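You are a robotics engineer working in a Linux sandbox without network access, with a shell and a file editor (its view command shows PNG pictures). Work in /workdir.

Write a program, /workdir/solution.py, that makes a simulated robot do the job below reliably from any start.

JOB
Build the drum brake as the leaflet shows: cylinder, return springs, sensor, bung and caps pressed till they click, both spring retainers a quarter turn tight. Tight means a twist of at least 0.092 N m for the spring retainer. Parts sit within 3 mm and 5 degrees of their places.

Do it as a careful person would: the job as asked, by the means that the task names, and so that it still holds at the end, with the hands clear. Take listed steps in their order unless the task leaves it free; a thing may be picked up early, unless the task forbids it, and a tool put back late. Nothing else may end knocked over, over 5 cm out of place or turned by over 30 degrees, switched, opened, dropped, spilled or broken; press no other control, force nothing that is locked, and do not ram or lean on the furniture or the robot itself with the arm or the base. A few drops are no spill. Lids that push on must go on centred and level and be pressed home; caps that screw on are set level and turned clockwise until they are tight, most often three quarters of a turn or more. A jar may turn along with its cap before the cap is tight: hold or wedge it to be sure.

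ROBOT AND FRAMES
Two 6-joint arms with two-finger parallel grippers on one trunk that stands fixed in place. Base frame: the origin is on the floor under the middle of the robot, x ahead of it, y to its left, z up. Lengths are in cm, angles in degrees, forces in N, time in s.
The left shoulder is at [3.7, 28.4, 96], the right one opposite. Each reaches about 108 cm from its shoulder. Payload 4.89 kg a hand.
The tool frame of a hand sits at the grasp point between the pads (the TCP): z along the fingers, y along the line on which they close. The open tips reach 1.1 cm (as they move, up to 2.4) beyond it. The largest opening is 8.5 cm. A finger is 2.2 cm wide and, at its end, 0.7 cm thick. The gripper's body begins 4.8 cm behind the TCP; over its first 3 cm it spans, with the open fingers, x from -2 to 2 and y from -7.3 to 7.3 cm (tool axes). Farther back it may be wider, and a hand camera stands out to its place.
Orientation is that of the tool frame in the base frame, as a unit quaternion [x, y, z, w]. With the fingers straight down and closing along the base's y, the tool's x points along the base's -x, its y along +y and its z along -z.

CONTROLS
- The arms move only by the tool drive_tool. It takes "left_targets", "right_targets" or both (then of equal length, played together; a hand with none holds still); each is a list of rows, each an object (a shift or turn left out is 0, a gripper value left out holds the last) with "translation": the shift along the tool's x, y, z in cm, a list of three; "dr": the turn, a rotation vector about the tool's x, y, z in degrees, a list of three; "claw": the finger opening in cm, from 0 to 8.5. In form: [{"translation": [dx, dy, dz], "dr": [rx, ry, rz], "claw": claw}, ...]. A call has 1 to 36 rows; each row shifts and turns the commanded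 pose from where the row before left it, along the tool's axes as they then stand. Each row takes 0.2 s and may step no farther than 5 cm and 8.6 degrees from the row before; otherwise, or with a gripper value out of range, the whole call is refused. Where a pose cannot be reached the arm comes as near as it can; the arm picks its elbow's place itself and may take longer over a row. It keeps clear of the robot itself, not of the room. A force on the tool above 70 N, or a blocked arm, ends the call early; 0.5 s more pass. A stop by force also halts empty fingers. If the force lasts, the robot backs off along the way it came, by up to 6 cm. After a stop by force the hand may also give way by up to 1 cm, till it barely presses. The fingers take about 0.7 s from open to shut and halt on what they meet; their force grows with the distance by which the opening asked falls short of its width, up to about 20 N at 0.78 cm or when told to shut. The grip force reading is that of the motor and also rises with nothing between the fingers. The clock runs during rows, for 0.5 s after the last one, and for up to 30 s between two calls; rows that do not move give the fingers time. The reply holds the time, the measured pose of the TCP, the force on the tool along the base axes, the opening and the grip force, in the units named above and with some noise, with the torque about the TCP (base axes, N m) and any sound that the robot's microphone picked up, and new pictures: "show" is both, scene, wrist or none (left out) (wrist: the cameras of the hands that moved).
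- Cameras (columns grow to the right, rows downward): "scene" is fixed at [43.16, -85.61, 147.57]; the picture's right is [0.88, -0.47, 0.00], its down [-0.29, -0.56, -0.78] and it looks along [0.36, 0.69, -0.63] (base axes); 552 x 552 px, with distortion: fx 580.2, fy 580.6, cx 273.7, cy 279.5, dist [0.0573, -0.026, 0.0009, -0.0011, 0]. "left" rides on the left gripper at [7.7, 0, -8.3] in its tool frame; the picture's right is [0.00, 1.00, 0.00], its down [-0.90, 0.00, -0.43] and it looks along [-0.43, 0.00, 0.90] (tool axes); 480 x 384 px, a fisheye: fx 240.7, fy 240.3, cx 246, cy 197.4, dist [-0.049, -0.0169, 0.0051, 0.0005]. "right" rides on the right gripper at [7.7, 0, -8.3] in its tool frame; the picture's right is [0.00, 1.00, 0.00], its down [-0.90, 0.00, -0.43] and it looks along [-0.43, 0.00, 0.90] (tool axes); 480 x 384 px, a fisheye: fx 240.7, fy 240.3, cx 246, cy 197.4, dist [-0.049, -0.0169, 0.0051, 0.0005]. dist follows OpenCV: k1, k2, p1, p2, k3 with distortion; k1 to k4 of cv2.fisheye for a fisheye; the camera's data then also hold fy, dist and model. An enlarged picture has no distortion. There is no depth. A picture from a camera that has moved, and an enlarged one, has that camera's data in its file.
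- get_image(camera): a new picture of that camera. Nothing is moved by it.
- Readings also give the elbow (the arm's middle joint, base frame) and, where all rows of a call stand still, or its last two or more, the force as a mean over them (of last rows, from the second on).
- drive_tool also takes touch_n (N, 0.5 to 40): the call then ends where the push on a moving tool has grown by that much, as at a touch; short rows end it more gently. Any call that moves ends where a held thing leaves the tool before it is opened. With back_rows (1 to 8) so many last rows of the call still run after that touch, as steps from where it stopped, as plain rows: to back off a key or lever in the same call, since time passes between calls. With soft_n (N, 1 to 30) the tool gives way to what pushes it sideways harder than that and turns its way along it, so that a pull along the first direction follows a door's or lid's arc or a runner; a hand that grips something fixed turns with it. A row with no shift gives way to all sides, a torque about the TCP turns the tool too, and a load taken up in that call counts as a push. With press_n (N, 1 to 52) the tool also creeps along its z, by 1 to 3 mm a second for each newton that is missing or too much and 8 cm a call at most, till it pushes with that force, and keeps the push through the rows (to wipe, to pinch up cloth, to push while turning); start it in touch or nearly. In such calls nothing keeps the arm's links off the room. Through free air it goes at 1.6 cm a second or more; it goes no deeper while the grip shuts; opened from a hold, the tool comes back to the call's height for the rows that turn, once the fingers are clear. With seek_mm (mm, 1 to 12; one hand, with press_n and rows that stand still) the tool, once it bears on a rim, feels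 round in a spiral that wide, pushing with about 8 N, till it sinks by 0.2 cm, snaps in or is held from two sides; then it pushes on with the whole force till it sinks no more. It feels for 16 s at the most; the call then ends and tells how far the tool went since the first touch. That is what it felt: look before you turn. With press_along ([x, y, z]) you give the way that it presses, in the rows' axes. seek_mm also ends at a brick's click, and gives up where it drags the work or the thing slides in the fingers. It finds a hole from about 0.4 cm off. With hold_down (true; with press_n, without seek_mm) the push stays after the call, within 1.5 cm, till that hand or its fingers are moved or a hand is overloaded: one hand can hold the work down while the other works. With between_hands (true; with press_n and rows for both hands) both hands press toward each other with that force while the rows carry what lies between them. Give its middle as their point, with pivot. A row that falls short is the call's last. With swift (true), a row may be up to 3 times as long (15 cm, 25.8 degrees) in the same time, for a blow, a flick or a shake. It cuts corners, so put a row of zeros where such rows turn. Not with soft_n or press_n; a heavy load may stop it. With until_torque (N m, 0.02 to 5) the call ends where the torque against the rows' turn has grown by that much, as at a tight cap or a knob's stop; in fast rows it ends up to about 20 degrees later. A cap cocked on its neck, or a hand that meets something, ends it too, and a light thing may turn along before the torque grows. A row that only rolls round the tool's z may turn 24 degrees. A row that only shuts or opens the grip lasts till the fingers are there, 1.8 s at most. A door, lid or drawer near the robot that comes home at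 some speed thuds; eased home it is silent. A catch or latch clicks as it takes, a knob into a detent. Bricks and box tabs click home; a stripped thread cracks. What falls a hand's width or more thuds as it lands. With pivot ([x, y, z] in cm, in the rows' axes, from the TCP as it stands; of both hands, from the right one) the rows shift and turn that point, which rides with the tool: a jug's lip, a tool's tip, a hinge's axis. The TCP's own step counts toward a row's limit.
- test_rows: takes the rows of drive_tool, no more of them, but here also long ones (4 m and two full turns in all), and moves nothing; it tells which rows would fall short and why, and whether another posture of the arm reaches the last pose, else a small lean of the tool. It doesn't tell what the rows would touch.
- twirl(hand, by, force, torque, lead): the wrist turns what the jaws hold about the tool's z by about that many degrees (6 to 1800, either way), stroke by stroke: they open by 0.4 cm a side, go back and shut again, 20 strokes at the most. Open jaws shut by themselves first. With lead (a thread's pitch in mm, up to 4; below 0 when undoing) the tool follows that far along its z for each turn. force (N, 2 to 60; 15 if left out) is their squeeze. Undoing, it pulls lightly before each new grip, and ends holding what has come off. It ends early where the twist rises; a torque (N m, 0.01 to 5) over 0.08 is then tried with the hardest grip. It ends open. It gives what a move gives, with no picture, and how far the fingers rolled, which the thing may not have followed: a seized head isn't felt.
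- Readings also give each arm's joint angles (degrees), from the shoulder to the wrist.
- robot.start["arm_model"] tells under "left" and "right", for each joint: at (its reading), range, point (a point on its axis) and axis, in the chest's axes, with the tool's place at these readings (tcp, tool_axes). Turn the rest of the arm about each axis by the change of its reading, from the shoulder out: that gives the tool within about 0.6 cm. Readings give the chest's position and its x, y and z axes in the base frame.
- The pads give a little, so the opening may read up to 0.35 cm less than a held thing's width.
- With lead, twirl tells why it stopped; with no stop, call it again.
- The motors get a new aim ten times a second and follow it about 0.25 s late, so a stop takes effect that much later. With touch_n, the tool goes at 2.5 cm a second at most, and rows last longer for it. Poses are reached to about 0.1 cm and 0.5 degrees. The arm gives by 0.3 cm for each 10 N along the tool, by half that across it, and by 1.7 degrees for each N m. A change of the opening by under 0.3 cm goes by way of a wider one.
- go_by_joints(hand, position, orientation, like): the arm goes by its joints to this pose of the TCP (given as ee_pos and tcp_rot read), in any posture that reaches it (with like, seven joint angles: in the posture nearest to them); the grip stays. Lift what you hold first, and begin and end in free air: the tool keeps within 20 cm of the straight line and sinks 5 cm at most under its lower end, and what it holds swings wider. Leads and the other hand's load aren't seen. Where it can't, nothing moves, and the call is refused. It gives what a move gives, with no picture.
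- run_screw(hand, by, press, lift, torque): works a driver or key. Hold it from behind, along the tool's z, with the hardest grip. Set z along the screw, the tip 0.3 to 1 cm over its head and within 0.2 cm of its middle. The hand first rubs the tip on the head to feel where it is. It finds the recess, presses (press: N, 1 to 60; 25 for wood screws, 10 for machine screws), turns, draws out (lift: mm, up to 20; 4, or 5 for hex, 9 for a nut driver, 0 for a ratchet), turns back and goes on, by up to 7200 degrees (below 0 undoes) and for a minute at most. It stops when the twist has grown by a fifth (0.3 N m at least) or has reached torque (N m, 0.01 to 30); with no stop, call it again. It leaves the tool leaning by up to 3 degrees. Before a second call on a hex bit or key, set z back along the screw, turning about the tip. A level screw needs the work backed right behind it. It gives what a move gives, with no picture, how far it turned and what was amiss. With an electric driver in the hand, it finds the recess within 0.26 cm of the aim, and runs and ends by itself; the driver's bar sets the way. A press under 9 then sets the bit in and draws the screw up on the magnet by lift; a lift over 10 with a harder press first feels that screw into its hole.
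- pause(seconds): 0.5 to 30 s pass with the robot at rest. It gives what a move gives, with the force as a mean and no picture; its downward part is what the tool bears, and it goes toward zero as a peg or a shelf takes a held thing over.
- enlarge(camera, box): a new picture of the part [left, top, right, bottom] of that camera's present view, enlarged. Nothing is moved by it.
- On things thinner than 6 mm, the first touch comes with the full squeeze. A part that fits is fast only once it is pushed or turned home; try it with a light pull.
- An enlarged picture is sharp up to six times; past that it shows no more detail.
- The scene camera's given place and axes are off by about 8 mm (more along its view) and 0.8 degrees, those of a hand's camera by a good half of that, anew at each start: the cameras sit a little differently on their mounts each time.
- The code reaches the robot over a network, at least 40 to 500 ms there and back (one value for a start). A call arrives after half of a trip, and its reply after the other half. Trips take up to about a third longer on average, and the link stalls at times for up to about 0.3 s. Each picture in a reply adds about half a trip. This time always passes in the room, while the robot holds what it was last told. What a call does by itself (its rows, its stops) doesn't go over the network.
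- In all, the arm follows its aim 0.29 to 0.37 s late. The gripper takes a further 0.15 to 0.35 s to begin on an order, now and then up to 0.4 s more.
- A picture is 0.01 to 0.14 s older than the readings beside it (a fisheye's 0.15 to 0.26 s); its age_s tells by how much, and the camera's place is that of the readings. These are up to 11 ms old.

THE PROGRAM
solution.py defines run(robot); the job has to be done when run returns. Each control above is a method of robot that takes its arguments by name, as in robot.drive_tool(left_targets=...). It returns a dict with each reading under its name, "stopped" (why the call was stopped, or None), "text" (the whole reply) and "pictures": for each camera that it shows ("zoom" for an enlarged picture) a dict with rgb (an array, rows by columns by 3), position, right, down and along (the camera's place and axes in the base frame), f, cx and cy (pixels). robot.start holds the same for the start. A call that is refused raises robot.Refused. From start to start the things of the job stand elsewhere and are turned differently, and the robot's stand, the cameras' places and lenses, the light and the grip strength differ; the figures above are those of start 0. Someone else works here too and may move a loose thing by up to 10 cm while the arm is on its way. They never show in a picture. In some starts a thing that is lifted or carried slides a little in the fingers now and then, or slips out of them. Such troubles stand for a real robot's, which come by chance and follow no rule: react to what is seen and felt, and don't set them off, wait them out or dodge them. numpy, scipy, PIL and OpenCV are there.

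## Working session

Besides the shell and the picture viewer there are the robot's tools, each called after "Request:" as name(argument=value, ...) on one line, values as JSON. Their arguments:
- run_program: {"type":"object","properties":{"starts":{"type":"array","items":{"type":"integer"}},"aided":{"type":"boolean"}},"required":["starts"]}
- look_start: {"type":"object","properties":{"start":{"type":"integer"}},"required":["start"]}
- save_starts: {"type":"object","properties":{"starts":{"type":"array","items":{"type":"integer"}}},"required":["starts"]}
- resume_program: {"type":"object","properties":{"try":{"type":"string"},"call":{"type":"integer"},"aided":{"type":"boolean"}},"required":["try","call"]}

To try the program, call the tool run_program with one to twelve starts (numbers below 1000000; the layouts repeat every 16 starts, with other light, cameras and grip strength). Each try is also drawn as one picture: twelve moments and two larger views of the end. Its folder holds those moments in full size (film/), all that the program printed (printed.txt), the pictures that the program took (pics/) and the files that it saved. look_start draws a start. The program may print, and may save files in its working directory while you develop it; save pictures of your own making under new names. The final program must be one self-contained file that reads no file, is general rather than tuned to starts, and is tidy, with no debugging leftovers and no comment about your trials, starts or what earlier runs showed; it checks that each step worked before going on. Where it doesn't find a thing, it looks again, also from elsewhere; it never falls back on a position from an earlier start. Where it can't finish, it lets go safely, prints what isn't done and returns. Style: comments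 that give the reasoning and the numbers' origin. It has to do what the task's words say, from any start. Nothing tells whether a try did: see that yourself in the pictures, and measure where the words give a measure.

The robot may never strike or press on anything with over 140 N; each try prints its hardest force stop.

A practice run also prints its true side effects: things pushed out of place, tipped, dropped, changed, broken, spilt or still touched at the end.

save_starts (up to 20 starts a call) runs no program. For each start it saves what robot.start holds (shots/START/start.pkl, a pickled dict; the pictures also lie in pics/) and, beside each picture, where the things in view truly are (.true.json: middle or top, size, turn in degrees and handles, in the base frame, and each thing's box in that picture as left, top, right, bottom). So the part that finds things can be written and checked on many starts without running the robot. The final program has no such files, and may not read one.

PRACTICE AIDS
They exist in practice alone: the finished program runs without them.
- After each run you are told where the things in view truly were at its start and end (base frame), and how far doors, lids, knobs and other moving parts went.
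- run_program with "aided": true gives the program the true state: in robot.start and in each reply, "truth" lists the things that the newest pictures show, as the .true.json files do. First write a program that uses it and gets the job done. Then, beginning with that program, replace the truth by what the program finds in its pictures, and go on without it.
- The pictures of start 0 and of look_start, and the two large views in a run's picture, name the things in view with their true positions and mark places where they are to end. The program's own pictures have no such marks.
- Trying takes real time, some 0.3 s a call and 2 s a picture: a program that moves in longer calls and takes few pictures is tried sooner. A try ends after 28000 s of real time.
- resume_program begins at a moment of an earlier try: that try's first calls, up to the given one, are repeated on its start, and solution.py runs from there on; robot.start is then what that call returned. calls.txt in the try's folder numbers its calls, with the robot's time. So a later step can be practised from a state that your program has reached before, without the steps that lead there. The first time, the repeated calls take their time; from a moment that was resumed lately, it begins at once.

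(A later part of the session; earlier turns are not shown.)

```bash
cd /workdir; cat src/e_arm.py src/f_calibration.py src/g_search.py
```

```text
# ---------------------------------------------------------------------------- the arms

class Relief:
    """The height of everything on the bench over a millimetre grid."""

    LOW, SHAPE = np.array([30, -90]), (1100, 1800)

    def __init__(self, heights):
        self.maps = {0: heights}  # by the margin that is kept round things; in hundredths of a cm

    @classmethod
    def level(cls, height):
        return cls(np.full(cls.SHAPE, round(100 * height), np.int16))

    def cells(self, points):
        return tuple(np.clip((points[..., i] - self.LOW[i]) * 10, 0, self.SHAPE[i] - 1).astype(int) for i in (0, 1))

    def plus(self, things):
        heights = self.maps[0].copy()
        for body, pose in things:
            points = pose(body.shell)
            np.maximum.at(heights, self.cells(points), (100 * points[:, 2]).astype(np.int16))
        return Relief(heights)

    def height(self, points, margin=0.1):
        cells = round(10 * margin)
        if cells not in self.maps:
            square = int(0.42 * cells)  # squares and crosses add up to an octagon
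            grown = cv2.dilate(self.maps[0], np.ones((2 * square + 1,) * 2, np.uint8))
            cross = cv2.getStructuringElement(cv2.MORPH_CROSS, (3, 3))
            self.maps[cells] = cv2.dilate(grown, cross, iterations=cells - square)
        return self.maps[cells][self.cells(points)] / 100

    def gap(self, points, margin):
        """How far the points could sink before one comes down within the margin of something."""
        return (points[..., 2] - self.height(points, margin)).min(-1)

    def gaps(self, poses, points, margin):
        """The same for each of a long stack of poses."""
        return np.concatenate([[]] + [self.gap(some(points), margin) for some in poses.batches()])


DOWN = turn(Y, 180)
WIDE_OPEN = 8.5
REACH = 80.6  # upper arm and forearm make 81.7; a stretched arm is unsteady
ROLL = 168    # the last joint turns 175 degrees either way
TILT = 75     # a hand that leans more sideways brings two wrist joints into line


class Arm:
    """One arm with its gripper and camera. Link lengths are those of robot.start['arm_model']."""

    def __init__(self, robot, name):
        self.robot, self.name = robot, name
        self.side = 1 if name == 'left' else -1
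        self.base = np.array([6, 42 * self.side, 96])
        self.home = Pose([58, 42 * self.side, 104], DOWN)
        self.other = self.cast = None
        self.part = self.hold = self.width = None  # what the hand holds, its pose in the tool's frame, its width there
        self.read(robot.start)
        self.lens = robot.start['pictures'][name]
        self.mount = self.pose.inv @ Pose(self.lens['position'], frame(self.lens['down'], self.lens['along']))

    def read(self, reply):
        position, rotation, self.force, self.torque, self.opening = (
            np.array(reply[f'{self.name}_{key}'])
            for key in ('ee_pos', 'tcp_rot', 'wrist_force', 'torque', 'gripper_width'))
        self.pose = Pose(position, Rotation.from_quat(rotation).as_matrix())

    @property
    def hand(self):
        return hand_at(round(float(self.opening), 1))

    def wrist(self, p, z):
        """Where the wrist is, the way of the link that leads to it, and the end of the forearm."""
        wrist = p - 24.2 * z
        out = wrist - self.base
        across = bearing(heading(out) + self.side * np.degrees(np.arcsin(13.4 / np.maximum(norm(out[..., :2]), 14))) + 90)
        link = unit(np.cross(z, across))
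        return wrist, link, wrist - 10 * link + 13.4 * self.side * across

    def posture(self, tool):
        """How far the arm stretches and the last joint rolls to bring the tool there."""
        _, link, end = self.wrist(tool.p, tool.z)
        return norm(end - self.base), np.degrees(np.arctan2(dot(tool.R[..., 1], link), -dot(tool.R[..., 0], link)))

    def reaches(self, tool):
        stretch, roll = self.posture(tool)
        return (stretch < REACH) & (stretch > 28) & (abs(roll) < ROLL) & (angle(tool.z, -Z) < TILT)

    def rolled(self, p, z, roll):
        """The tool's pose with the last joint at this angle."""
        link = self.wrist(p, z)[1]
        roll = np.radians(roll)[..., None]
        return Pose(p, frame(np.sin(roll) * link - np.cos(roll) * np.cross(z, link), z))

    def joints(self, tool):
        """The middles of the three wrist joints; their housings stay within 7 cm of them."""
        wrist, link, end = self.wrist(tool.p, tool.z)
        return np.stack([wrist, wrist - 10 * link, end], -2)

    def strain(self, tool, relief):
        """A cost for working near the arm's limits; infinite beyond them, or with the wrist too close to something."""
        stretch, roll = self.posture(tool)
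        possible = self.reaches(tool) & self.reaches(tool.shifted(4 * Z)) & (relief.gap(self.joints(tool), 7) > 8)
        return np.where(possible, 0.2 * np.maximum(stretch - 78, 0) + 0.5 * (roll / ROLL) ** 4, np.inf)

    def room(self, tool, other_tool=None):
        """The distance left to the other arm, both taken as chains of balls."""
        middles = [(0, 0, 0), (0, 0, -7), (8, 0, -10), (0, 0, -16)]
        radii = np.array([4, 7.5, 3.5, 5.5, 7, 7, 7])
        mine, its = (np.concatenate([pose(middles), arm.joints(pose)], -2)
                     for arm, pose in ((self, tool), (self.other, other_tool or self.other.pose)))
        return (norm(mine[..., None, :] - its) - radii[:, None] - radii).min((-1, -2))

    def headroom(self, tool, relief):
        """How far the hand and its load could sink, with a wide berth round everything."""
        points = [self.hand.corners, hand_at(WIDE_OPEN).corners, self.hand.rest]
        if self.part:
            points.append(self.hold(thinned(self.part.body.skin, 300)))
        return np.minimum(relief.gap(tool(np.vstack(points)), 2), relief.gap(self.joints(tool), 7) - 7)

    def drive(self, poses, claw=None, rest=0, **options):
        """Go through these poses, a row each, and stand still for some more."""
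        steps = [a.inv @ b for a, b in zip([self.pose, *poses], poses)]
        rows = [{'translation': s.p.tolist(), 'dr': rotvec(s.R).tolist()} for s in steps] + [{} for _ in range(rest)]
        if claw is not None:
            rows[0]['claw'] = float(claw)
        for calls_left in range(-(-len(rows) // 36), 0, -1):
            count = len(rows) // calls_left
            reply = self.robot.drive_tool(**{f'{self.name}_targets': rows[:count]}, **options)
            rows = rows[count:]
            self.read(reply)
            self.other.read(reply)
            if reply['stopped']:
                break
        return reply

    def move(self, *goals, pace=4.8, **options):
        """Go straight from goal to goal, by at most pace cm a row."""
        poses = []
        for a, b in zip([self.pose, *goals], goals):
            length, degrees = a.gap(b)
            count = int(max(length / pace, degrees / 8.4)) + 1
            poses += [a.toward(b, (i + 1) / count) for i in range(count)]
        return self.drive(poses, **options)

    def press(self, way, force, rows=3, **options):
        return self.drive([], rest=rows, press_n=force, press_along=(way @ self.pose.R).tolist(), **options)

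    def take(self, part, width):
        """Shut the jaws on a part; the pads give, so the opening may read 0.35 cm less than its width."""
        self.drive([], claw=0, rest=2)
        self.part, self.hold, self.width = part, self.pose.inv @ part.pose, width
        if not max(width - 0.55, 0.04) < self.opening < width + 0.4:
            raise Trouble(f'the jaws shut to {self.opening:.1f} cm instead of {width:.1f}')

    def let_go(self, opening):
        self.part = None
        self.drive([], claw=min(opening, WIDE_OPEN), rest=2)

    def settle(self, goal, within=0.06, free=np.zeros(3)):
        """Correct until the tool is there, except along the free way. The joints move in steps of about 1 mm."""
        for attempt in range(8):
            off = goal.p - self.pose.p
            if norm(off - free * (off @ free)) < within + 0.005 * attempt and self.pose.gap(goal)[1] < 0.5:
                return
            self.move(goal)

    def route(self, goal, relief):
        """Poses that lead to the goal, no higher than needed and without passing the last joint's stop."""
        first, last = self.posture(self.pose)[1], self.posture(goal)[1]
        swivel = np.hypot(last - first, angle(self.pose.z, goal.z)) + 0.7 * norm(goal.p - self.pose.p)
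        share = np.linspace(0, 1, int(max(norm(goal.p - self.pose.p) / 3.5, swivel / 7.8)) + 2)[:, None]
        path = self.rolled(self.pose.p + share * (goal.p - self.pose.p),
                           unit(self.pose.z + share * (goal.z - self.pose.z)), first + share[:, 0] * (last - first))
        needed = ndimage.maximum_filter1d(path.p[:, 2] - self.headroom(path, relief) + 1.5, 3)
        heights = np.maximum(path.p[:, 2], needed)
        path.p[:, 2] = np.minimum(np.maximum.accumulate(heights), np.maximum.accumulate(heights[::-1])[::-1])
        for _ in range(2):  # up there the arm reaches less far
            beyond = np.maximum(self.posture(path)[0] - REACH, 0)
            path.p -= beyond[:, None] * unit((path.p - self.base) * (1, 1, 0))
        return path

    def travel(self, goal, relief, **options):
        path = self.route(goal, relief)
        if self.room(path).min() < min(4, self.room(self.pose) - 0.5, self.room(goal) - 0.5) or self.room(goal) < 1:
            if self.other.part:
                raise Trouble('the arms are in each other\'s way')
            self.other.park(relief)
        reply = self.move(*path, goal, **options)
        if reply['stopped'] or self.pose.gap(goal)[0] > 1.5:
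            raise Trouble(f'the {self.name} arm did not arrive: {reply["stopped"] or "it fell short"}')

    def park(self, relief):
        if self.pose.gap(self.home)[0] > 2:
            self.move(*self.route(self.home, relief), self.home)

    def look(self, points):
        """An enlarged picture that just takes in these points; 80 px is the least box that adds detail."""
        eye = self.pose @ self.mount
        pixels = View(self.lens, eye).project(points)
        size = np.array(self.lens['rgb'].shape[1::-1])
        half = np.clip(np.ptp(pixels, axis=0).max(), 80, 330) / 2
        middle = np.clip((pixels.min(0) + pixels.max(0)) / 2, half, size - half)
        reply = self.robot.enlarge(camera=self.name, box=np.r_[middle - half, middle + half].tolist())
        view = View(reply['pictures']['zoom'], eye)
        view.tool, view.cast = self.pose, self.cast
        view.screens = [(arm.hand.body, arm.pose) for arm in (self, self.other)]
        return view

    def aimed(self, target, distance, sight, spin, off):
        """Tool poses whose camera sees the target along this line, so many degrees toward the fingers."""
        inward = frame(bearing(spin), sight) @ turn(Y, off)
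        return Pose(target - distance * sight - inward @ self.mount.p, inward)


def sight_line(azimuth, elevation):
    dip = np.radians(elevation)[..., None]
    return np.cos(dip) * bearing(azimuth) - np.sin(dip) * Z


def ball(middle, radius):
    return middle + radius * unit(lattice(*[(-1, 0, 1)] * 3))


# ---------------------------------------------------------------------------- calibration

WORK_HEIGHT = 77  # about that of a plate on a bench; it only aims the first look


def find_hub(view, near, span):
    """Where, on the level of this point and within the span of it, the view shows the bright hub and its washers."""
    scale, half = 10, 4
    pattern = np.zeros((2 * half * scale + 1,) * 2, np.float32)
    for x, y, radius in [(0, 0, 1.2), *lattice((-1.7, 1.7), (-1.7, 1.7), [0.53])]:
        cv2.circle(pattern, (round((half + x) * scale), round((half + y) * scale)), round(radius * scale), 1, -1)
    steps = np.arange(-(span + half) * scale, (span + half) * scale + 1) / scale
    points = near + lattice(steps, steps, [0]).reshape(len(steps), -1, 3)
    grey = np.log(view.sample(view.rgb, points).mean(2, dtype=np.float32) + 30)
    likeness = cv2.matchTemplate(grey, pattern, cv2.TM_CCOEFF_NORMED)
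    likeness *= view.shows(points)[half * scale:-half * scale, half * scale:-half * scale]
    i, j = np.unravel_index(likeness.argmax(), likeness.shape)
    return points[i + half * scale, j + half * scale] if likeness.max() > 0.45 else None


def nudged(pose, by):
    return pose @ Pose(by[:3], from_rotvec(by[3:]))


def calibrate(arms, brake, fits, height=None):
    """The cameras' poses on their hands and the plate's pose that agree with fits of the plate in views from both."""
    def poses(x):
        rise = x[14] if height is None else height - brake.p[2]
        return ({arm: nudged(arm.mount, own) for arm, own in zip(arms, x[:12].reshape(2, 6))},
                nudged(brake, np.r_[x[12:14], rise, 0, 0, x[15]]))

    def misfits(x):
        mounts, plate = poses(x)
        return np.concatenate([0.05 * x[:12]] + [fit.misfit(view.eye @ (view.tool @ mounts[arm]).inv @ plate)
                                                 for arm, view, fit in fits])

    return poses(least_squares(misfits, np.zeros(16), loss='soft_l1', f_scale=0.2).x)


def sight_plate(arms):
    """The plate's pose, roughly: looked for from well above the bench, straight ahead and then to either side."""
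    sky = Relief.level(WORK_HEIGHT + 15)
    for arm in arms:
        arm.park(sky)
    for aside, arm in itertools.product((0, 20), arms):
        middle = np.array([82, aside * arm.side, WORK_HEIGHT])
        arm.travel(Pose(middle + (-12, 10 * arm.side, 31), turn(Y, 170)), sky, rest=2)
        hub = find_hub(arm.look(middle + lattice((-13, 13), (-18, 18), [0])), middle, 16)
        if hub is not None:
            return Pose(hub, turn(Z, -90))
    raise Trouble('the backing plate was not found')


def locate_plate(arms):
    """The plate's pose. It also serves as the target by which the cameras are calibrated, to a tenth of their given error."""
    brake, fits = sight_plate(arms), []
    sky = Relief.level(brake.p[2] + 6)
    for arm in arms:
        # distance, azimuth, elevation, spin and off: from all round, and in all parts of the picture
        for distance, azimuth, elevation, spin, off in (
                (30, -20, 60, -20, 5), (23, -20, 50, -20, 40), (30, -70, 50, -70, 15), (21, -80, 60, -90, 30),
                (30, 0, 72, 60, 0), (23, 35, 50, 35, 35), (19, 10, 70, 40, -10)):
            sight = sight_line(azimuth * arm.side, elevation)
            arm.travel(arm.aimed(brake.p, distance, sight, 90 + spin * arm.side, off), sky, rest=2)
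            view = arm.look(ball(brake.p, 12.8 if distance > 25 else 7))
            hub = find_hub(view, brake.p, 4)
            if hub is not None:
                fit = Fit(PLATE, Pose(hub, brake.R), [view], (0.9, 0.4, 0.15, 0.08), most=900)
                fits += [(arm, view, fit)] * int(fit.score > 0.4)
        if sum(seer is arm for seer, _, _ in fits) < 5:
            raise Trouble('the backing plate was not seen well enough')
    brake = calibrate(arms, brake, fits)[1]
    # Views from above can hardly tell a higher plate from a longer hand; a touch on the hub can.
    on_hub = Pose(brake.p + (HUB_TOP + tip_reach(0)) * Z, DOWN)
    arm = min(arms, key=lambda one: one.posture(on_hub)[0])
    arm.travel(on_hub.shifted(Z), sky, claw=0)
    if not arm.move(on_hub.shifted(-Z), pace=0.1, touch_n=2.5)['stopped']:
        raise Trouble('the hub was not felt where it was seen')
    arm.press(-Z, 4, rows=5)
    mounts, brake = calibrate(arms, brake, fits, arm.pose.p[2] - HUB_TOP - tip_reach(0))
    arm.move(on_hub.shifted(10 * Z))
    for arm in arms:
        arm.mount = mounts[arm]
    return brake


# ---------------------------------------------------------------------------- searching pictures

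class Chart:
    """The edges of a steep view, mapped on to a level and sorted by their direction, for sliding sketches over."""

    SCALE, WAYS = 12, 8  # cells to a cm, directions

    def __init__(self, view, middle, half, known=(), blank=lambda points, eye: np.zeros(points.shape[:2], bool)):
        """known are the things whose edges count for little, blank tells the points where nothing is sought."""
        self.view, self.middle, self.half = view, middle, 5 * int(half / 5 + 1)  # so that every stride fits
        self.spreads = {}
        steps = np.arange(2 * self.half * self.SCALE) / self.SCALE - self.half
        pixels = 1 / (self.SCALE * view.pixel_size(middle))
        smooth = cv2.GaussianBlur(view.rgb, (0, 0), 0.35 * pixels)
        strips = (middle + lattice(some, steps, [0]).reshape(len(some), -1, 3) for some in np.array_split(steps, 10))
        rgb, shown, blanked = map(np.vstack, zip(*[
            (view.sample(smooth, points), view.shows(points, 3 + 2 * pixels), blank(points, view.eye.p)) for points in strips]))
        field = edge_field(rgb, shown, blur=0.8)
        size, way = norm(field), heading(field)
        clear = (shown & ~blanked) * size ** 2 / (1 + size ** 2)
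        self.layers = np.array([np.uint8(255 * clear * np.maximum(np.cos(np.radians(way - 360 * k / self.WAYS)), 0) ** 1.5)
                                for k in range(self.WAYS)])
        taken = np.zeros_like(self.layers)
        for body, pose in known:
            place, direction, _ = body.visible_edges(pose.inv(view.eye.p), len(body.edges))
            ways, cells = self.locate(pose(place), direction @ pose.R.T)
            inside = ((cells >= 0) & (cells < len(steps))).all(1)
            for k in (-1, 0, 1):
                taken[(ways[inside] + k) % self.WAYS, *cells[inside].T] = 1
        for layer, marks in zip(self.layers, taken):
            layer[cv2.dilate(marks, np.ones((5, 5), np.uint8)) > 0] = 70

    def locate(self, points, directions):
        """The layers and cells in which these bits of edge appear."""
        eye = self.view.eye.p
        here, there = (eye + (p - eye) * (self.middle[2] - eye[2]) / (p - eye)[..., 2:]
                       for p in (points, points + 0.01 * directions))
        ways = np.round(-2 * heading(there - here) * self.WAYS / 360).astype(int) % self.WAYS
        return ways, np.round(((here - self.middle)[..., :2] + self.half) * self.SCALE).astype(int)

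    def spread(self, stride):
        """The layers widened to bridge the stride, and dealt out so that each stride is one step in memory."""
        if stride not in self.spreads:
            near, far = (cv2.getStructuringElement(cv2.MORPH_ELLIPSE, (n, n)) for n in (stride - 1 | 1, stride + 1 | 1))
            wide = np.array([cv2.addWeighted(cv2.dilate(a, near), 0.4, cv2.dilate(a, far), 0.6, 0) for a in self.layers])
            size = wide.shape[1] // stride
            self.spreads[stride] = wide.reshape(self.WAYS, size, stride, size, stride).transpose(0, 2, 4, 1, 3).copy()
        return self.spreads[stride]

    def clearness(self, points, directions):
        ways, cells = self.locate(points, directions)
        whole, phase = np.divmod(np.clip(cells, 0, self.layers.shape[1] - 1).T, 3)
        return self.spread(3)[ways.T, *phase, *whole].T / 255

    def guesses(self, kind, span):
        """(likeness, pose) of the best matches within the span, in x and y, of the middle; the poses hang on the level."""
        body = kind.body
        stride = int(np.clip(1.6 + body.radius / 3, 2, 5))
        for rest in kind.rests:
            upright = kind.round and abs(rest[2, 2]) > 0.99
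            count = 1 if upright else int(np.clip(np.pi * body.radius * self.SCALE / stride * 1.3, 24, 120))
            turns = np.array([turn(Z, 360 * i / count) @ rest for i in range(count)])
            # a tall thing looks different in each corner of the picture, a flat one much the same
            blocks = np.ceil(np.multiply(span, np.ptp(body.skin @ rest[2]) / (7 * stride))).astype(int)
            half = np.divide(span, blocks)
            for at in lattice(*[(2 * np.arange(n) + 1 - n) * h for n, h in zip(blocks, half)], [0]):
                for likeness, pose in self.slide(body, turns, self.middle + at, half, stride):
                    yield likeness - kind.oddness(pose), pose

    def slide(self, body, turns, middle, half, stride):
        poses = Pose(middle - turns @ body.centre, turns)
        sights = np.round(6 * unit(self.view.eye.p - middle) @ turns).astype(int)
        place, direction = np.array([body.sketch(tuple(sight)) for sight in sights]).swapaxes(0, 1)
        ways, cells = self.locate(poses(place), direction @ turns.swapaxes(1, 2))
        steps = np.ceil(half * self.SCALE / stride).astype(int)
        whole, phase = np.divmod(cells - steps * stride, stride)
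        windows = np.lib.stride_tricks.sliding_window_view(self.spread(stride), 2 * steps + 1, (3, 4))
        sums = np.array([windows[w, *p.T, *c.T].sum(0, np.uint16) for w, p, c in zip(ways, phase, whole)])
        best = sums.max(0) / (255 * ways.shape[1])
        for i, j in np.argwhere((best > 0.45) & (best == ndimage.maximum_filter(best, 9))):
            yield best[i, j], poses[sums[:, i, j].argmax()].shifted(np.r_[((i, j) - steps) * stride / self.SCALE, 0])


def find_leaflet(charts, brake):
    """The stand's pose: first the line of its lower edge, then where along it the two sides are."""
    def likeness(poses, lines):
        points = np.vstack([stations(a, b, 0.7) for a, b in lines])
        directions = np.vstack([stations(a, b, 0.7) * 0 + unit(b - a) for a, b in lines])
        return np.concatenate([np.max([chart.clearness(some(points), directions @ some.R.swapaxes(1, 2))
                                       for chart in charts], 0).mean(1) for some in poses.batches()])

    grid = lattice([0], np.arange(13, 34, 0.15), [BENCH], np.arange(-20, 20, 0.5))
    poses = Pose(brake(grid[:, :3]), brake.R @ frame(bearing(grid[:, 3] + 90), Z))
    poses = poses[np.argsort(-likeness(poses, [(-12 * X, 12 * X)]))[:60]]
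    poses = stacked([pose @ Pose(x * X) for pose in poses for x in np.arange(-16, 16, 0.2)])
    ends = -LEAFLET_HALF * X, LEAFLET_HALF * X
    scores = likeness(poses, [ends] + [(end, end + 10 * way) for end in ends for way in (Y, LEAFLET_SLOPE @ Y)])
    return poses[scores.argmax()] if scores.max() > 0.3 else None
```

```bash
cd /workdir; cat src/h_bench.py src/i_plans.py
```

```text
# ---------------------------------------------------------------------------- what lies where

LIKELY, SURE = 0.42, 0.52  # true parts score 0.55 to 0.9
SCORE = operator.attrgetter('score')


class Part:
    def __init__(self, kind, pose, score):
        self.kind, self.body, self.pose, self.score = kind, kind.body, pose, score
        self.seated = False

    @property
    def middle(self):
        return self.pose(self.body.centre)

    @property
    def merit(self):
        """Of two shapes that fit alike, the one with more edges explains more."""
        return (self.score - 0.35) * len(self.body.edges) ** 0.15

    def covers(self, body, pose, eye):
        """Whether, seen from the eye, most of that body lies within this part's outline."""
        if norm(pose(body.centre) - self.middle) > self.body.radius + 3:
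            return False
        points, eye = (self.pose.inv @ pose)(body.core[:40]), self.pose.inv(eye)
        rays = points[:, None] + np.arange(-3, 3, 0.2)[:, None] * unit(eye - points)[:, None]
        return (self.body.distance(rays, 0.2).min(1) < 0.1).mean() > 0.5


class Bench:
    """All that is known about the things on the bench."""

    def __init__(self, brake, leaflet):
        self.brake, self.leaflet, self.parts = brake, leaflet, []
        self.level = brake.p[2] + BENCH
        self.fixed = [(PLATE, brake), (TRAYS, brake)]
        self.floor = Relief.level(self.level).plus([(TRAYS, brake), (LEAFLET, leaflet)])
        self.ground = self.floor.plus([(PLATE, brake)])
        # for travelling: a loose part that has not been found yet may lie anywhere
        self.skyline = Relief.level(self.level + 5).plus([(LEAFLET, leaflet), (BRAKE_TOP, brake)])
        self.relief = self.ground

    def update(self, add=None, remove=None):
        self.parts = [part for part in [*self.parts, add] if part not in (None, remove)]
        self.relief = self.ground.plus(self.things())

    def things(self):
        return [(part.body, part.pose) for part in self.parts]

    def loose(self, kind):
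        return [part for part in self.parts if part.kind is kind and not part.seated]

    def off_limits(self, points, eye):
        """Which points are beyond the bench's edges, or behind the leaflet as seen from the eye."""
        x, y, _ = np.moveaxis(self.brake.inv(points), -1, 0)
        out = (y < BENCH_FRONT - 5) | (abs(x) > BENCH_HALF + 3)
        local, eye = self.leaflet.inv(points), self.leaflet.inv(eye)
        normal = LEAFLET_SLOPE @ Z
        on_face = eye + (local - eye) * (eye @ normal / ((eye - local) @ normal))[..., None]
        for spot in (local, on_face):
            out |= (abs(spot[..., 0]) < LEAFLET_HALF + 1) & (spot[..., 1] > -0.8)
        return out

    def lowered(self, kind, pose, eye, relief):
        """The pose moved along the line of sight until the part lies level on what is under it; and leaning, if it may."""
        body = kind.body
        sight = pose(body.centre) - eye
        if (norm((pose(body.core[:100]) - self.brake.p)[:, :2]) < PLATE_RADIUS).mean() < 0.85:
            relief = self.floor  # it may reach in under the plate
        for _ in range(2):
            support = np.median(relief.height(pose(body.core[:200]), 0))
            pose = pose.shifted(sight * (support - pose(body.skin)[:, 2].min()) / sight[2])
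        points, balance = pose(body.core[:400]), pose(kind.balance)
        if body.radius < 3 or np.ptp(relief.height(points, 0)) < 0.3:
            return [pose]
        # the lowest that its weight can get, by a lift and two small tilts, with no point under the ground
        lift, *slope = linprog(X, -np.c_[np.ones(len(points)), (points - balance)[:, :2]], points[:, 2] - relief.height(points, 0),
                               bounds=[(None, None), (-0.4, 0.4), (-0.4, 0.4)]).x
        if kind.bar:
            slope = pose.R[:2, 0] * (pose.R[:2, 0] @ slope)
        return [pose, pose.turned(swing(Z, Z - np.r_[slope, 0]), balance).shifted(sight * lift / sight[2])]

    def judged(self, kind, pose, views, others, cap=1.0, reaches=(0.6, 0.3, 0.15)):
        """The part fitted to the views, scored by its edges, its colour, and by whether it neither floats nor sinks in."""
        body = kind.body
        things = self.fixed + [(part.body, part.pose) for part in others
                               if norm(part.middle - pose(body.centre)) < part.body.radius + body.radius + 5]
        fit = Fit(body, pose, views, reaches, things, (pose, np.eye(3), np.array([1, 1, 0.5, 12, 12, 30])),
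                  most=int(90 + 20 * body.radius))
        points = fit.pose(thinned(body.skin, 500))
        gap = min(points[:, 2].min() - self.level, *(other.distance(at.inv(points)).min() for other, at in things))
        overlap = sum((other.distance(at.inv(fit.pose(body.core[:200])), 0.0) < -0.05).mean() for other, at in things)
        tint = max(view.tint_match(kind, fit.pose) for view in views)
        score = ((0.7 * fit.score + 0.3 * fit.weakest) * (0.6 + 0.4 * tint) * min(1, 0.5 + fit.seen)
                 - 0.3 * max(abs(gap) - 0.15, 0) - overlap)
        return Part(kind, fit.pose, min(score - kind.oddness(fit.pose), cap))

    def polished(self, part, views):
        """The best fit that can be got to from this one."""
        for _ in range(3):
            part, *rivals = (self.judged(part.kind, pose, views, self.parts, reaches=(0.5, 0.25, 0.12))
                             for pose in variants(part.kind, part.pose))
            best = max(rivals, key=lambda rival: rival.score)
            if best.score < part.score + 0.02:
                break
            part = best
        return self.judged(part.kind, part.pose, views, self.parts, reaches=(0.15, 0.08))

    def identify(self, kinds, views, middles, span, tries=8):
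        """What may be parts of these kinds, besides the known ones, within the span of the views' middles."""
        known, guesses = self.parts, {kind: [] for kind in kinds}
        half = max(span) + 1.3 * max(kind.body.radius for kind in kinds) + 1
        for view, middle in zip(views, middles):
            chart = Chart(view, middle, half, self.fixed + self.things(), self.off_limits)
            for kind in kinds:
                matches = list(chart.guesses(kind, span))
                if matches:
                    tint = view.tint_match(kind, stacked([pose for _, pose in matches]))
                    guesses[kind] += [(score * (0.6 + 0.4 * t), pose, view) for (score, pose), t in zip(matches, tint)]
        # A small shape fits a bit of any large one, so the large ones claim their places first.
        relief, found, every = self.ground.plus([(part.body, part.pose) for part in known if part.seated]), [], []
        for _, group in itertools.groupby(sorted(kinds, key=size_class, reverse=True), size_class):
            rivals = []
            for kind in group:
                tried = []
                for likeness, pose, view in sorted(guesses[kind], key=lambda guess: -guess[0]):
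                    if len(tried) == tries * len(kind.seats):
                        break
                    if any(part.covers(kind.body, pose, view.eye.p) for part in known + found):
                        continue
                    poses = self.lowered(kind, pose, view.eye.p, relief)
                    if not any(kind.alike(poses[0], other, 0.7, 25) for other in tried):
                        tried.append(poses[0])
                        middle = poses[0](kind.body.centre)
                        near = sorted((v for v in views if v is view or v.shows(middle, 15)), key=lambda v: norm(v.eye.p - middle))
                        rivals += [(self.judged(kind, pose, near[:3], known + found, likeness + 0.05), view) for pose in poses]
            every += [part for part, _ in rivals]
            for part, view in sorted(rivals, key=lambda rival: -rival[0].merit):
                if part.score > LIKELY and not any(other.covers(part.body, part.pose, view.eye.p)
                                                   or part.covers(other.body, other.pose, view.eye.p) for other in found):
                    found.append(part)
        return every


def size_class(kind):
    return np.searchsorted([1.8, 3, 9], kind.body.radius)


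# ---------------------------------------------------------------------------- choosing grasps

SLACK = 0.5   # the least by which the jaws open wider than the part
CHANGE = 5.0  # the cost of setting a part down or handing it over; a hand that leans by 35 degrees costs 1


def leaning(tools):
    """The cost of a leaning hand; it may not lean so far that one finger has to get under the part."""
    tilt = angle(tools.z, -Z)
    return np.where((tilt < 62) & (abs(tools.R[..., 2, 1]) < 0.6), (tilt / 35) ** 2, np.inf)


def effort(tools, widths, relief, margin):
    """What it costs to have the opened hand at each of these poses; infinite where it does not fit."""
    lean = leaning(tools)
    cost = np.full(len(lean), np.inf)
    for width in np.unique(widths):
        hand = hand_at(round(width + SLACK, 1))
        fit = np.flatnonzero((widths == width) & np.isfinite(lean))
        for points, around, under in ((hand.corners, margin, margin / 2), (hand.rest, 0.8 + margin, 0.4 + margin),
                                      (hand.fingers, margin, margin / 2)):
            fit = fit[relief.gaps(tools[fit], points, around) > under]
        cramped = relief.gaps(tools[fit], thinned(hand.fingers, 150), 0.5) < 0.1
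        cost[fit] = lean[fit] + 0.7 * cramped
    return cost


def grasps_on(kind, grip):
    """Tool poses that put the pads on a grip's line, and their costs: a long bite near the balance holds best."""
    length, along, tip = norm(grip.b - grip.a), unit(grip.b - grip.a), tip_reach(grip.width)
    if length > 2.5:
        choices = np.linspace(0, 1, int(length / 0.8) | 1), [0], (0.25, 0.38, 0.6, 1.0)
    else:
        choices = [0.5], np.linspace(-1.12, 1.12, 9) if len(kind.grips) < 9 else [0], (-0.2, 0.05, 0.25, 0.4, 0.6, 0.95)
    share, aside, depth, pitch = lattice(*choices, np.radians(np.arange(0, 360, 15))).T[..., None]
    R = frame(grip.closing, np.cos(pitch) * along + np.sin(pitch) * np.cross(grip.closing, along))
    middle = grip.a + share * length * along
    tools = Pose(middle - aside * R[..., 0] - (tip - depth) * R[..., 2], R)
    line = tools.inv(stations(grip.a, grip.b, 0.05))
    inside = np.minimum(PAD_HALF - abs(line[..., 0]), tip - line[..., 2])
    cover, bite = 0.05 * (inside > 0.05).sum(1), inside.max(1)
    good = np.flatnonzero((cover > min(0.4 * length, 1.3)) & (bite > 0.22) & ((length <= 2.5) | (abs(tools.z @ along) < 0.75)))
    skin = kind.body.skin
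    wider = skin[abs((skin - grip.a) @ grip.closing) > grip.width / 2 + 0.05]
    points = tools[good].inv(np.vstack([thinned(skin, 40), thinned(wider, 500)]))
    hands = [hand_at(round(grip.width + more, 1)).whole for more in (0.3, SLACK + 0.3)]
    good = good[np.all([hand.distance(points, 0.1).min(1) > 0.06 for hand in hands], 0)]
    lever = norm(np.cross(middle[good] - kind.balance, grip.closing)) + abs(aside[good, 0])
    return tools[good], grip.cost + 0.8 / np.minimum(cover[good], 2) + 0.4 / np.minimum(bite[good], 0.8) + 0.35 * lever


def all_ways(kind, pose, tools):
    """These grasps on a part at this pose, for every turn of it that looks the same."""
    return stacked([pose @ same @ tools for same in kind.turns])


def tip_height(tools, opening):
    x, y, z = abs(tools.R[..., 2, :]).T
    return tools.p[..., 2] - PAD_HALF * x - (opening / 2 + 0.7) * y - tip_reach(opening) * z


class Grasps:
    """Ways to hold a kind of part: tool poses in its frame, with their widths and costs.

    taking and leaving are the costs, by rest, turn and grasp, of taking the part from the bare
    bench and of leaving it there. It may be let go a few mm up, where a finger is in the way.
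    """

    def __init__(self, kind, tools, widths, costs):
        self.tools, self.widths, self.costs = stacked(tools), np.hstack(widths), np.hstack(costs)
        self.taking, self.leaving = np.zeros((2, len(kind.rests), len(kind.turns), len(self.costs)), np.float32)
        for (i, rest), (j, same) in itertools.product(enumerate(kind.rests), enumerate(kind.turns)):
            poses = kind.lying(rest) @ same @ self.tools
            fall = np.maximum(0.1 - tip_height(poses, self.widths + SLACK), 0)
            self.taking[i, j] = np.where(fall == 0, leaning(poses), np.inf)
            self.leaving[i, j] = np.where(fall < 0.8, leaning(poses) + 3 * fall, np.inf)


@functools.lru_cache(maxsize=1)
def all_grasps(kind):
    flips = [Pose()] if kind.round else [Pose(), Pose(R=turn(Z, 180))]
    return Grasps(kind, *zip(*[(tools @ flip, np.full(len(costs), grip.width), costs)
                               for grip in kind.grips for tools, costs in [grasps_on(kind, grip)] for flip in flips]))


def side_by_side(givers, takers):
    """Which pairs of grasps on one part are likely to leave each other room, at the fingertips and at the palms."""
    tips, palms = (cdist(givers.advanced(length).p, takers.advanced(length).p) for length in (2.4, -6))
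    return (abs(givers.z @ takers.z.T + 0.3) < 0.5) & (tips > 3.2) & (palms > 12.6)


class Plan:
    """What it costs to bring a part from any grasp to its seat, with changes of grasp on the way if need be."""

    def __init__(self, kind, seat, arms, bench):
        self.kind, self.seat, self.arms, self.bench = kind, seat, arms, bench
        self.grasps = grasps = all_grasps(kind)
        seating, taking, leaving = self.seating(grasps)[1].min(1), grasps.taking.min(1), grasps.leaving.min(1)
        self.value = grasps.costs + seating  # by arm and grasp
        for _ in range(3):
            self.onward = CHANGE + (taking + self.value.min(0)).min(1)  # by rest
            by_bench = (leaving + self.onward[:, None]).min(0)
            by_hand = [self.handing(value) for value in self.value[::-1]]
            self.value = grasps.costs + np.minimum(np.minimum(seating, by_bench), by_hand)

    def handing(self, value):
        """For each grasp, the cost of going on by the other hand, whose grasps have this value."""
        tools = self.grasps.tools
        takers = cheapest(value)[0]
        takers = takers[np.unique(np.c_[3 * tools.z, tools.advanced(2).p / 1.5][takers].round(), axis=0, return_index=True)[1]]
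        cost = np.full(len(value), np.inf)
        for some in np.array_split(takers, 1 + len(takers) // 30):
            cost = np.minimum(cost, np.where(side_by_side(tools, tools[some]), value[some], np.inf).min(1, initial=np.inf))
        return CHANGE + cost

    def efforts(self, tools, widths, margin=0.2):
        """By arm and pose."""
        cost = effort(tools, np.resize(widths, len(tools.p)), self.bench.relief, margin)
        fit = np.isfinite(cost)
        costs = np.tile(cost, (2, 1))
        for arm, own in zip(self.arms, costs):
            own[fit] += arm.strain(tools[fit], self.bench.relief)
        return costs

    def seating(self, grasps, margin=0.2):
        """The tool's poses at the seat, and their costs by arm, turn and grasp."""
        goals = all_ways(self.kind, self.seat, grasps.tools)
        costs = 1.5 * self.efforts(goals, grasps.widths, margin).reshape(2, len(self.kind.turns), -1)
        if self.kind is RETAINER:  # the last joint does the twisting
            costs[..., (angle(grasps.tools.z, -Z) > 8) | (norm(grasps.tools.p[:, :2]) > 0.5)] = np.inf
        return goals, costs

    def pick_ups(self, pose):
        """(arm, tool pose, width) for a part that lies so, the best first."""
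        tools = all_ways(self.kind, pose, self.grasps.tools)
        costs = self.efforts(tools, self.grasps.widths) + np.tile(self.value, len(self.kind.turns))
        for arm, i in zip(*cheapest(costs)):
            yield self.arms[arm], tools[i], self.grasps.widths[i % len(self.grasps.widths)]

    def next_step(self, arm, width):
        """What is best done with the part as this arm holds it now: the tool's pose at the seat, a rest, or None to hand it over."""
        held, own = Grasps(self.kind, [arm.hold.inv], [width], [0]), self.arms.index(arm)
        goals, seating = self.seating(held, margin=0)
        seating = seating[own, :, 0] + np.isinf(self.seating(held)[1][own, :, 0])
        leaving = held.leaving[..., 0] + self.onward[:, None]
        handing = CHANGE + np.where(side_by_side(held.tools, self.grasps.tools)[0], self.value[1 - own], np.inf)
        best = min(seating.min(), leaving.min(), handing.min())
        if np.isinf(best):
            raise Trouble('it lies badly in the fingers')
        if best == seating.min():
            return 'seat', goals[seating.argmin()]
        if best == handing.min():
            return 'hand over', first(self.meetings(arm, handing), 'the other hand cannot take it')
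        rest, same = np.unravel_index(leaving.argmin(), leaving.shape)
        return 'set down', first(self.spots(arm, width, rest, self.kind.turns[same]), 'there is no room to set it down')

    def spots(self, arm, width, rest, same):
        """Tool poses that leave the part at a free place on the bench, from where it can be taken in a better way."""
        bench, grasps, lying = self.bench, self.grasps, self.kind.lying(self.kind.rests[rest])
        tool = lying @ same @ arm.hold.inv
        tool = tool.shifted(max(0.1 - tip_height(tool, width + SLACK), 0) * Z)
        costs = self.value[:, None] + grasps.taking[rest]
        taker, again, grasp = np.unravel_index(costs.argmin(), costs.shape)
        x, y, z, yaw = lattice(np.arange(-56, 57, 2), np.arange(BENCH_FRONT + 5, 14, 2), [BENCH], np.arange(0, 360, 30)).T
        places = Pose(bench.brake(np.c_[x, y, z]), frame(bearing(yaw), Z))
        footprint = lying(thinned(self.kind.body.skin, 60))
        free = np.flatnonzero(bench.relief.gaps(places, footprint, 1.5) > -0.1)
        places, y = places[free], y[free]
        edge = (places(footprint)[..., 0] - bench.brake.p[0] - BENCH_FRONT).min(1)
        costs = (self.efforts(places @ tool, width)[self.arms.index(arm)]
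                 + self.efforts(places @ (lying @ self.kind.turns[again] @ grasps.tools[grasp]), grasps.widths[grasp])[taker]
                 + norm(places.p - bench.brake.p) / 30 + (bench.relief.gaps(places, footprint, 3.5) < -0.1)
                 + np.where(edge > 2, 8 / np.maximum(edge, 2), np.inf))
        return (places[i] @ tool for i in cheapest(costs)[0])

    def meetings(self, giver, costs):
        """(giver's pose, taker's grasp, width) for a hand-over, with both hands leaning alike toward each other."""
        taker, held, skyline = giver.other, giver.hold.inv, self.bench.skyline
        for i in cheapest(costs)[0][:300]:
            grasp, width = self.grasps.tools[i], self.grasps.widths[i]
            hand, relative = hand_at(round(width + 1.6, 1)), giver.hold @ grasp
            points = np.vstack([relative.advanced(-back)(np.vstack([hand.fingers, hand.rest])) for back in (0, 2)])
            if giver.hand.whole.distance(points).min() < 0.3:
                continue
            x, y, z, yaw, lean = lattice(range(-20, 21, 10), (-10, -4), (12, 16, 20), range(-40, 41, 20), (-20, 0, 20)).T
            across = bearing(yaw + 90 * giver.side)
            axes = frame(across, np.tan(np.radians(lean))[:, None] * np.cross(across, Z) - Z)
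            givers = Pose(self.bench.brake(np.c_[x, y, z]), axes @ frame(grasp.z - held.z, grasp.z + held.z).T @ held.R)
            takers = givers @ relative
            ease = giver.strain(givers, skyline) + taker.strain(takers, skyline) + z / 8 + abs(lean) / 20 + abs(x) / 100
            for j in cheapest(ease)[0][:100]:
                if min(giver.headroom(givers[j], skyline), taker.headroom(takers[j], skyline)) > 1.5:
                    yield givers[j], grasp, width
```

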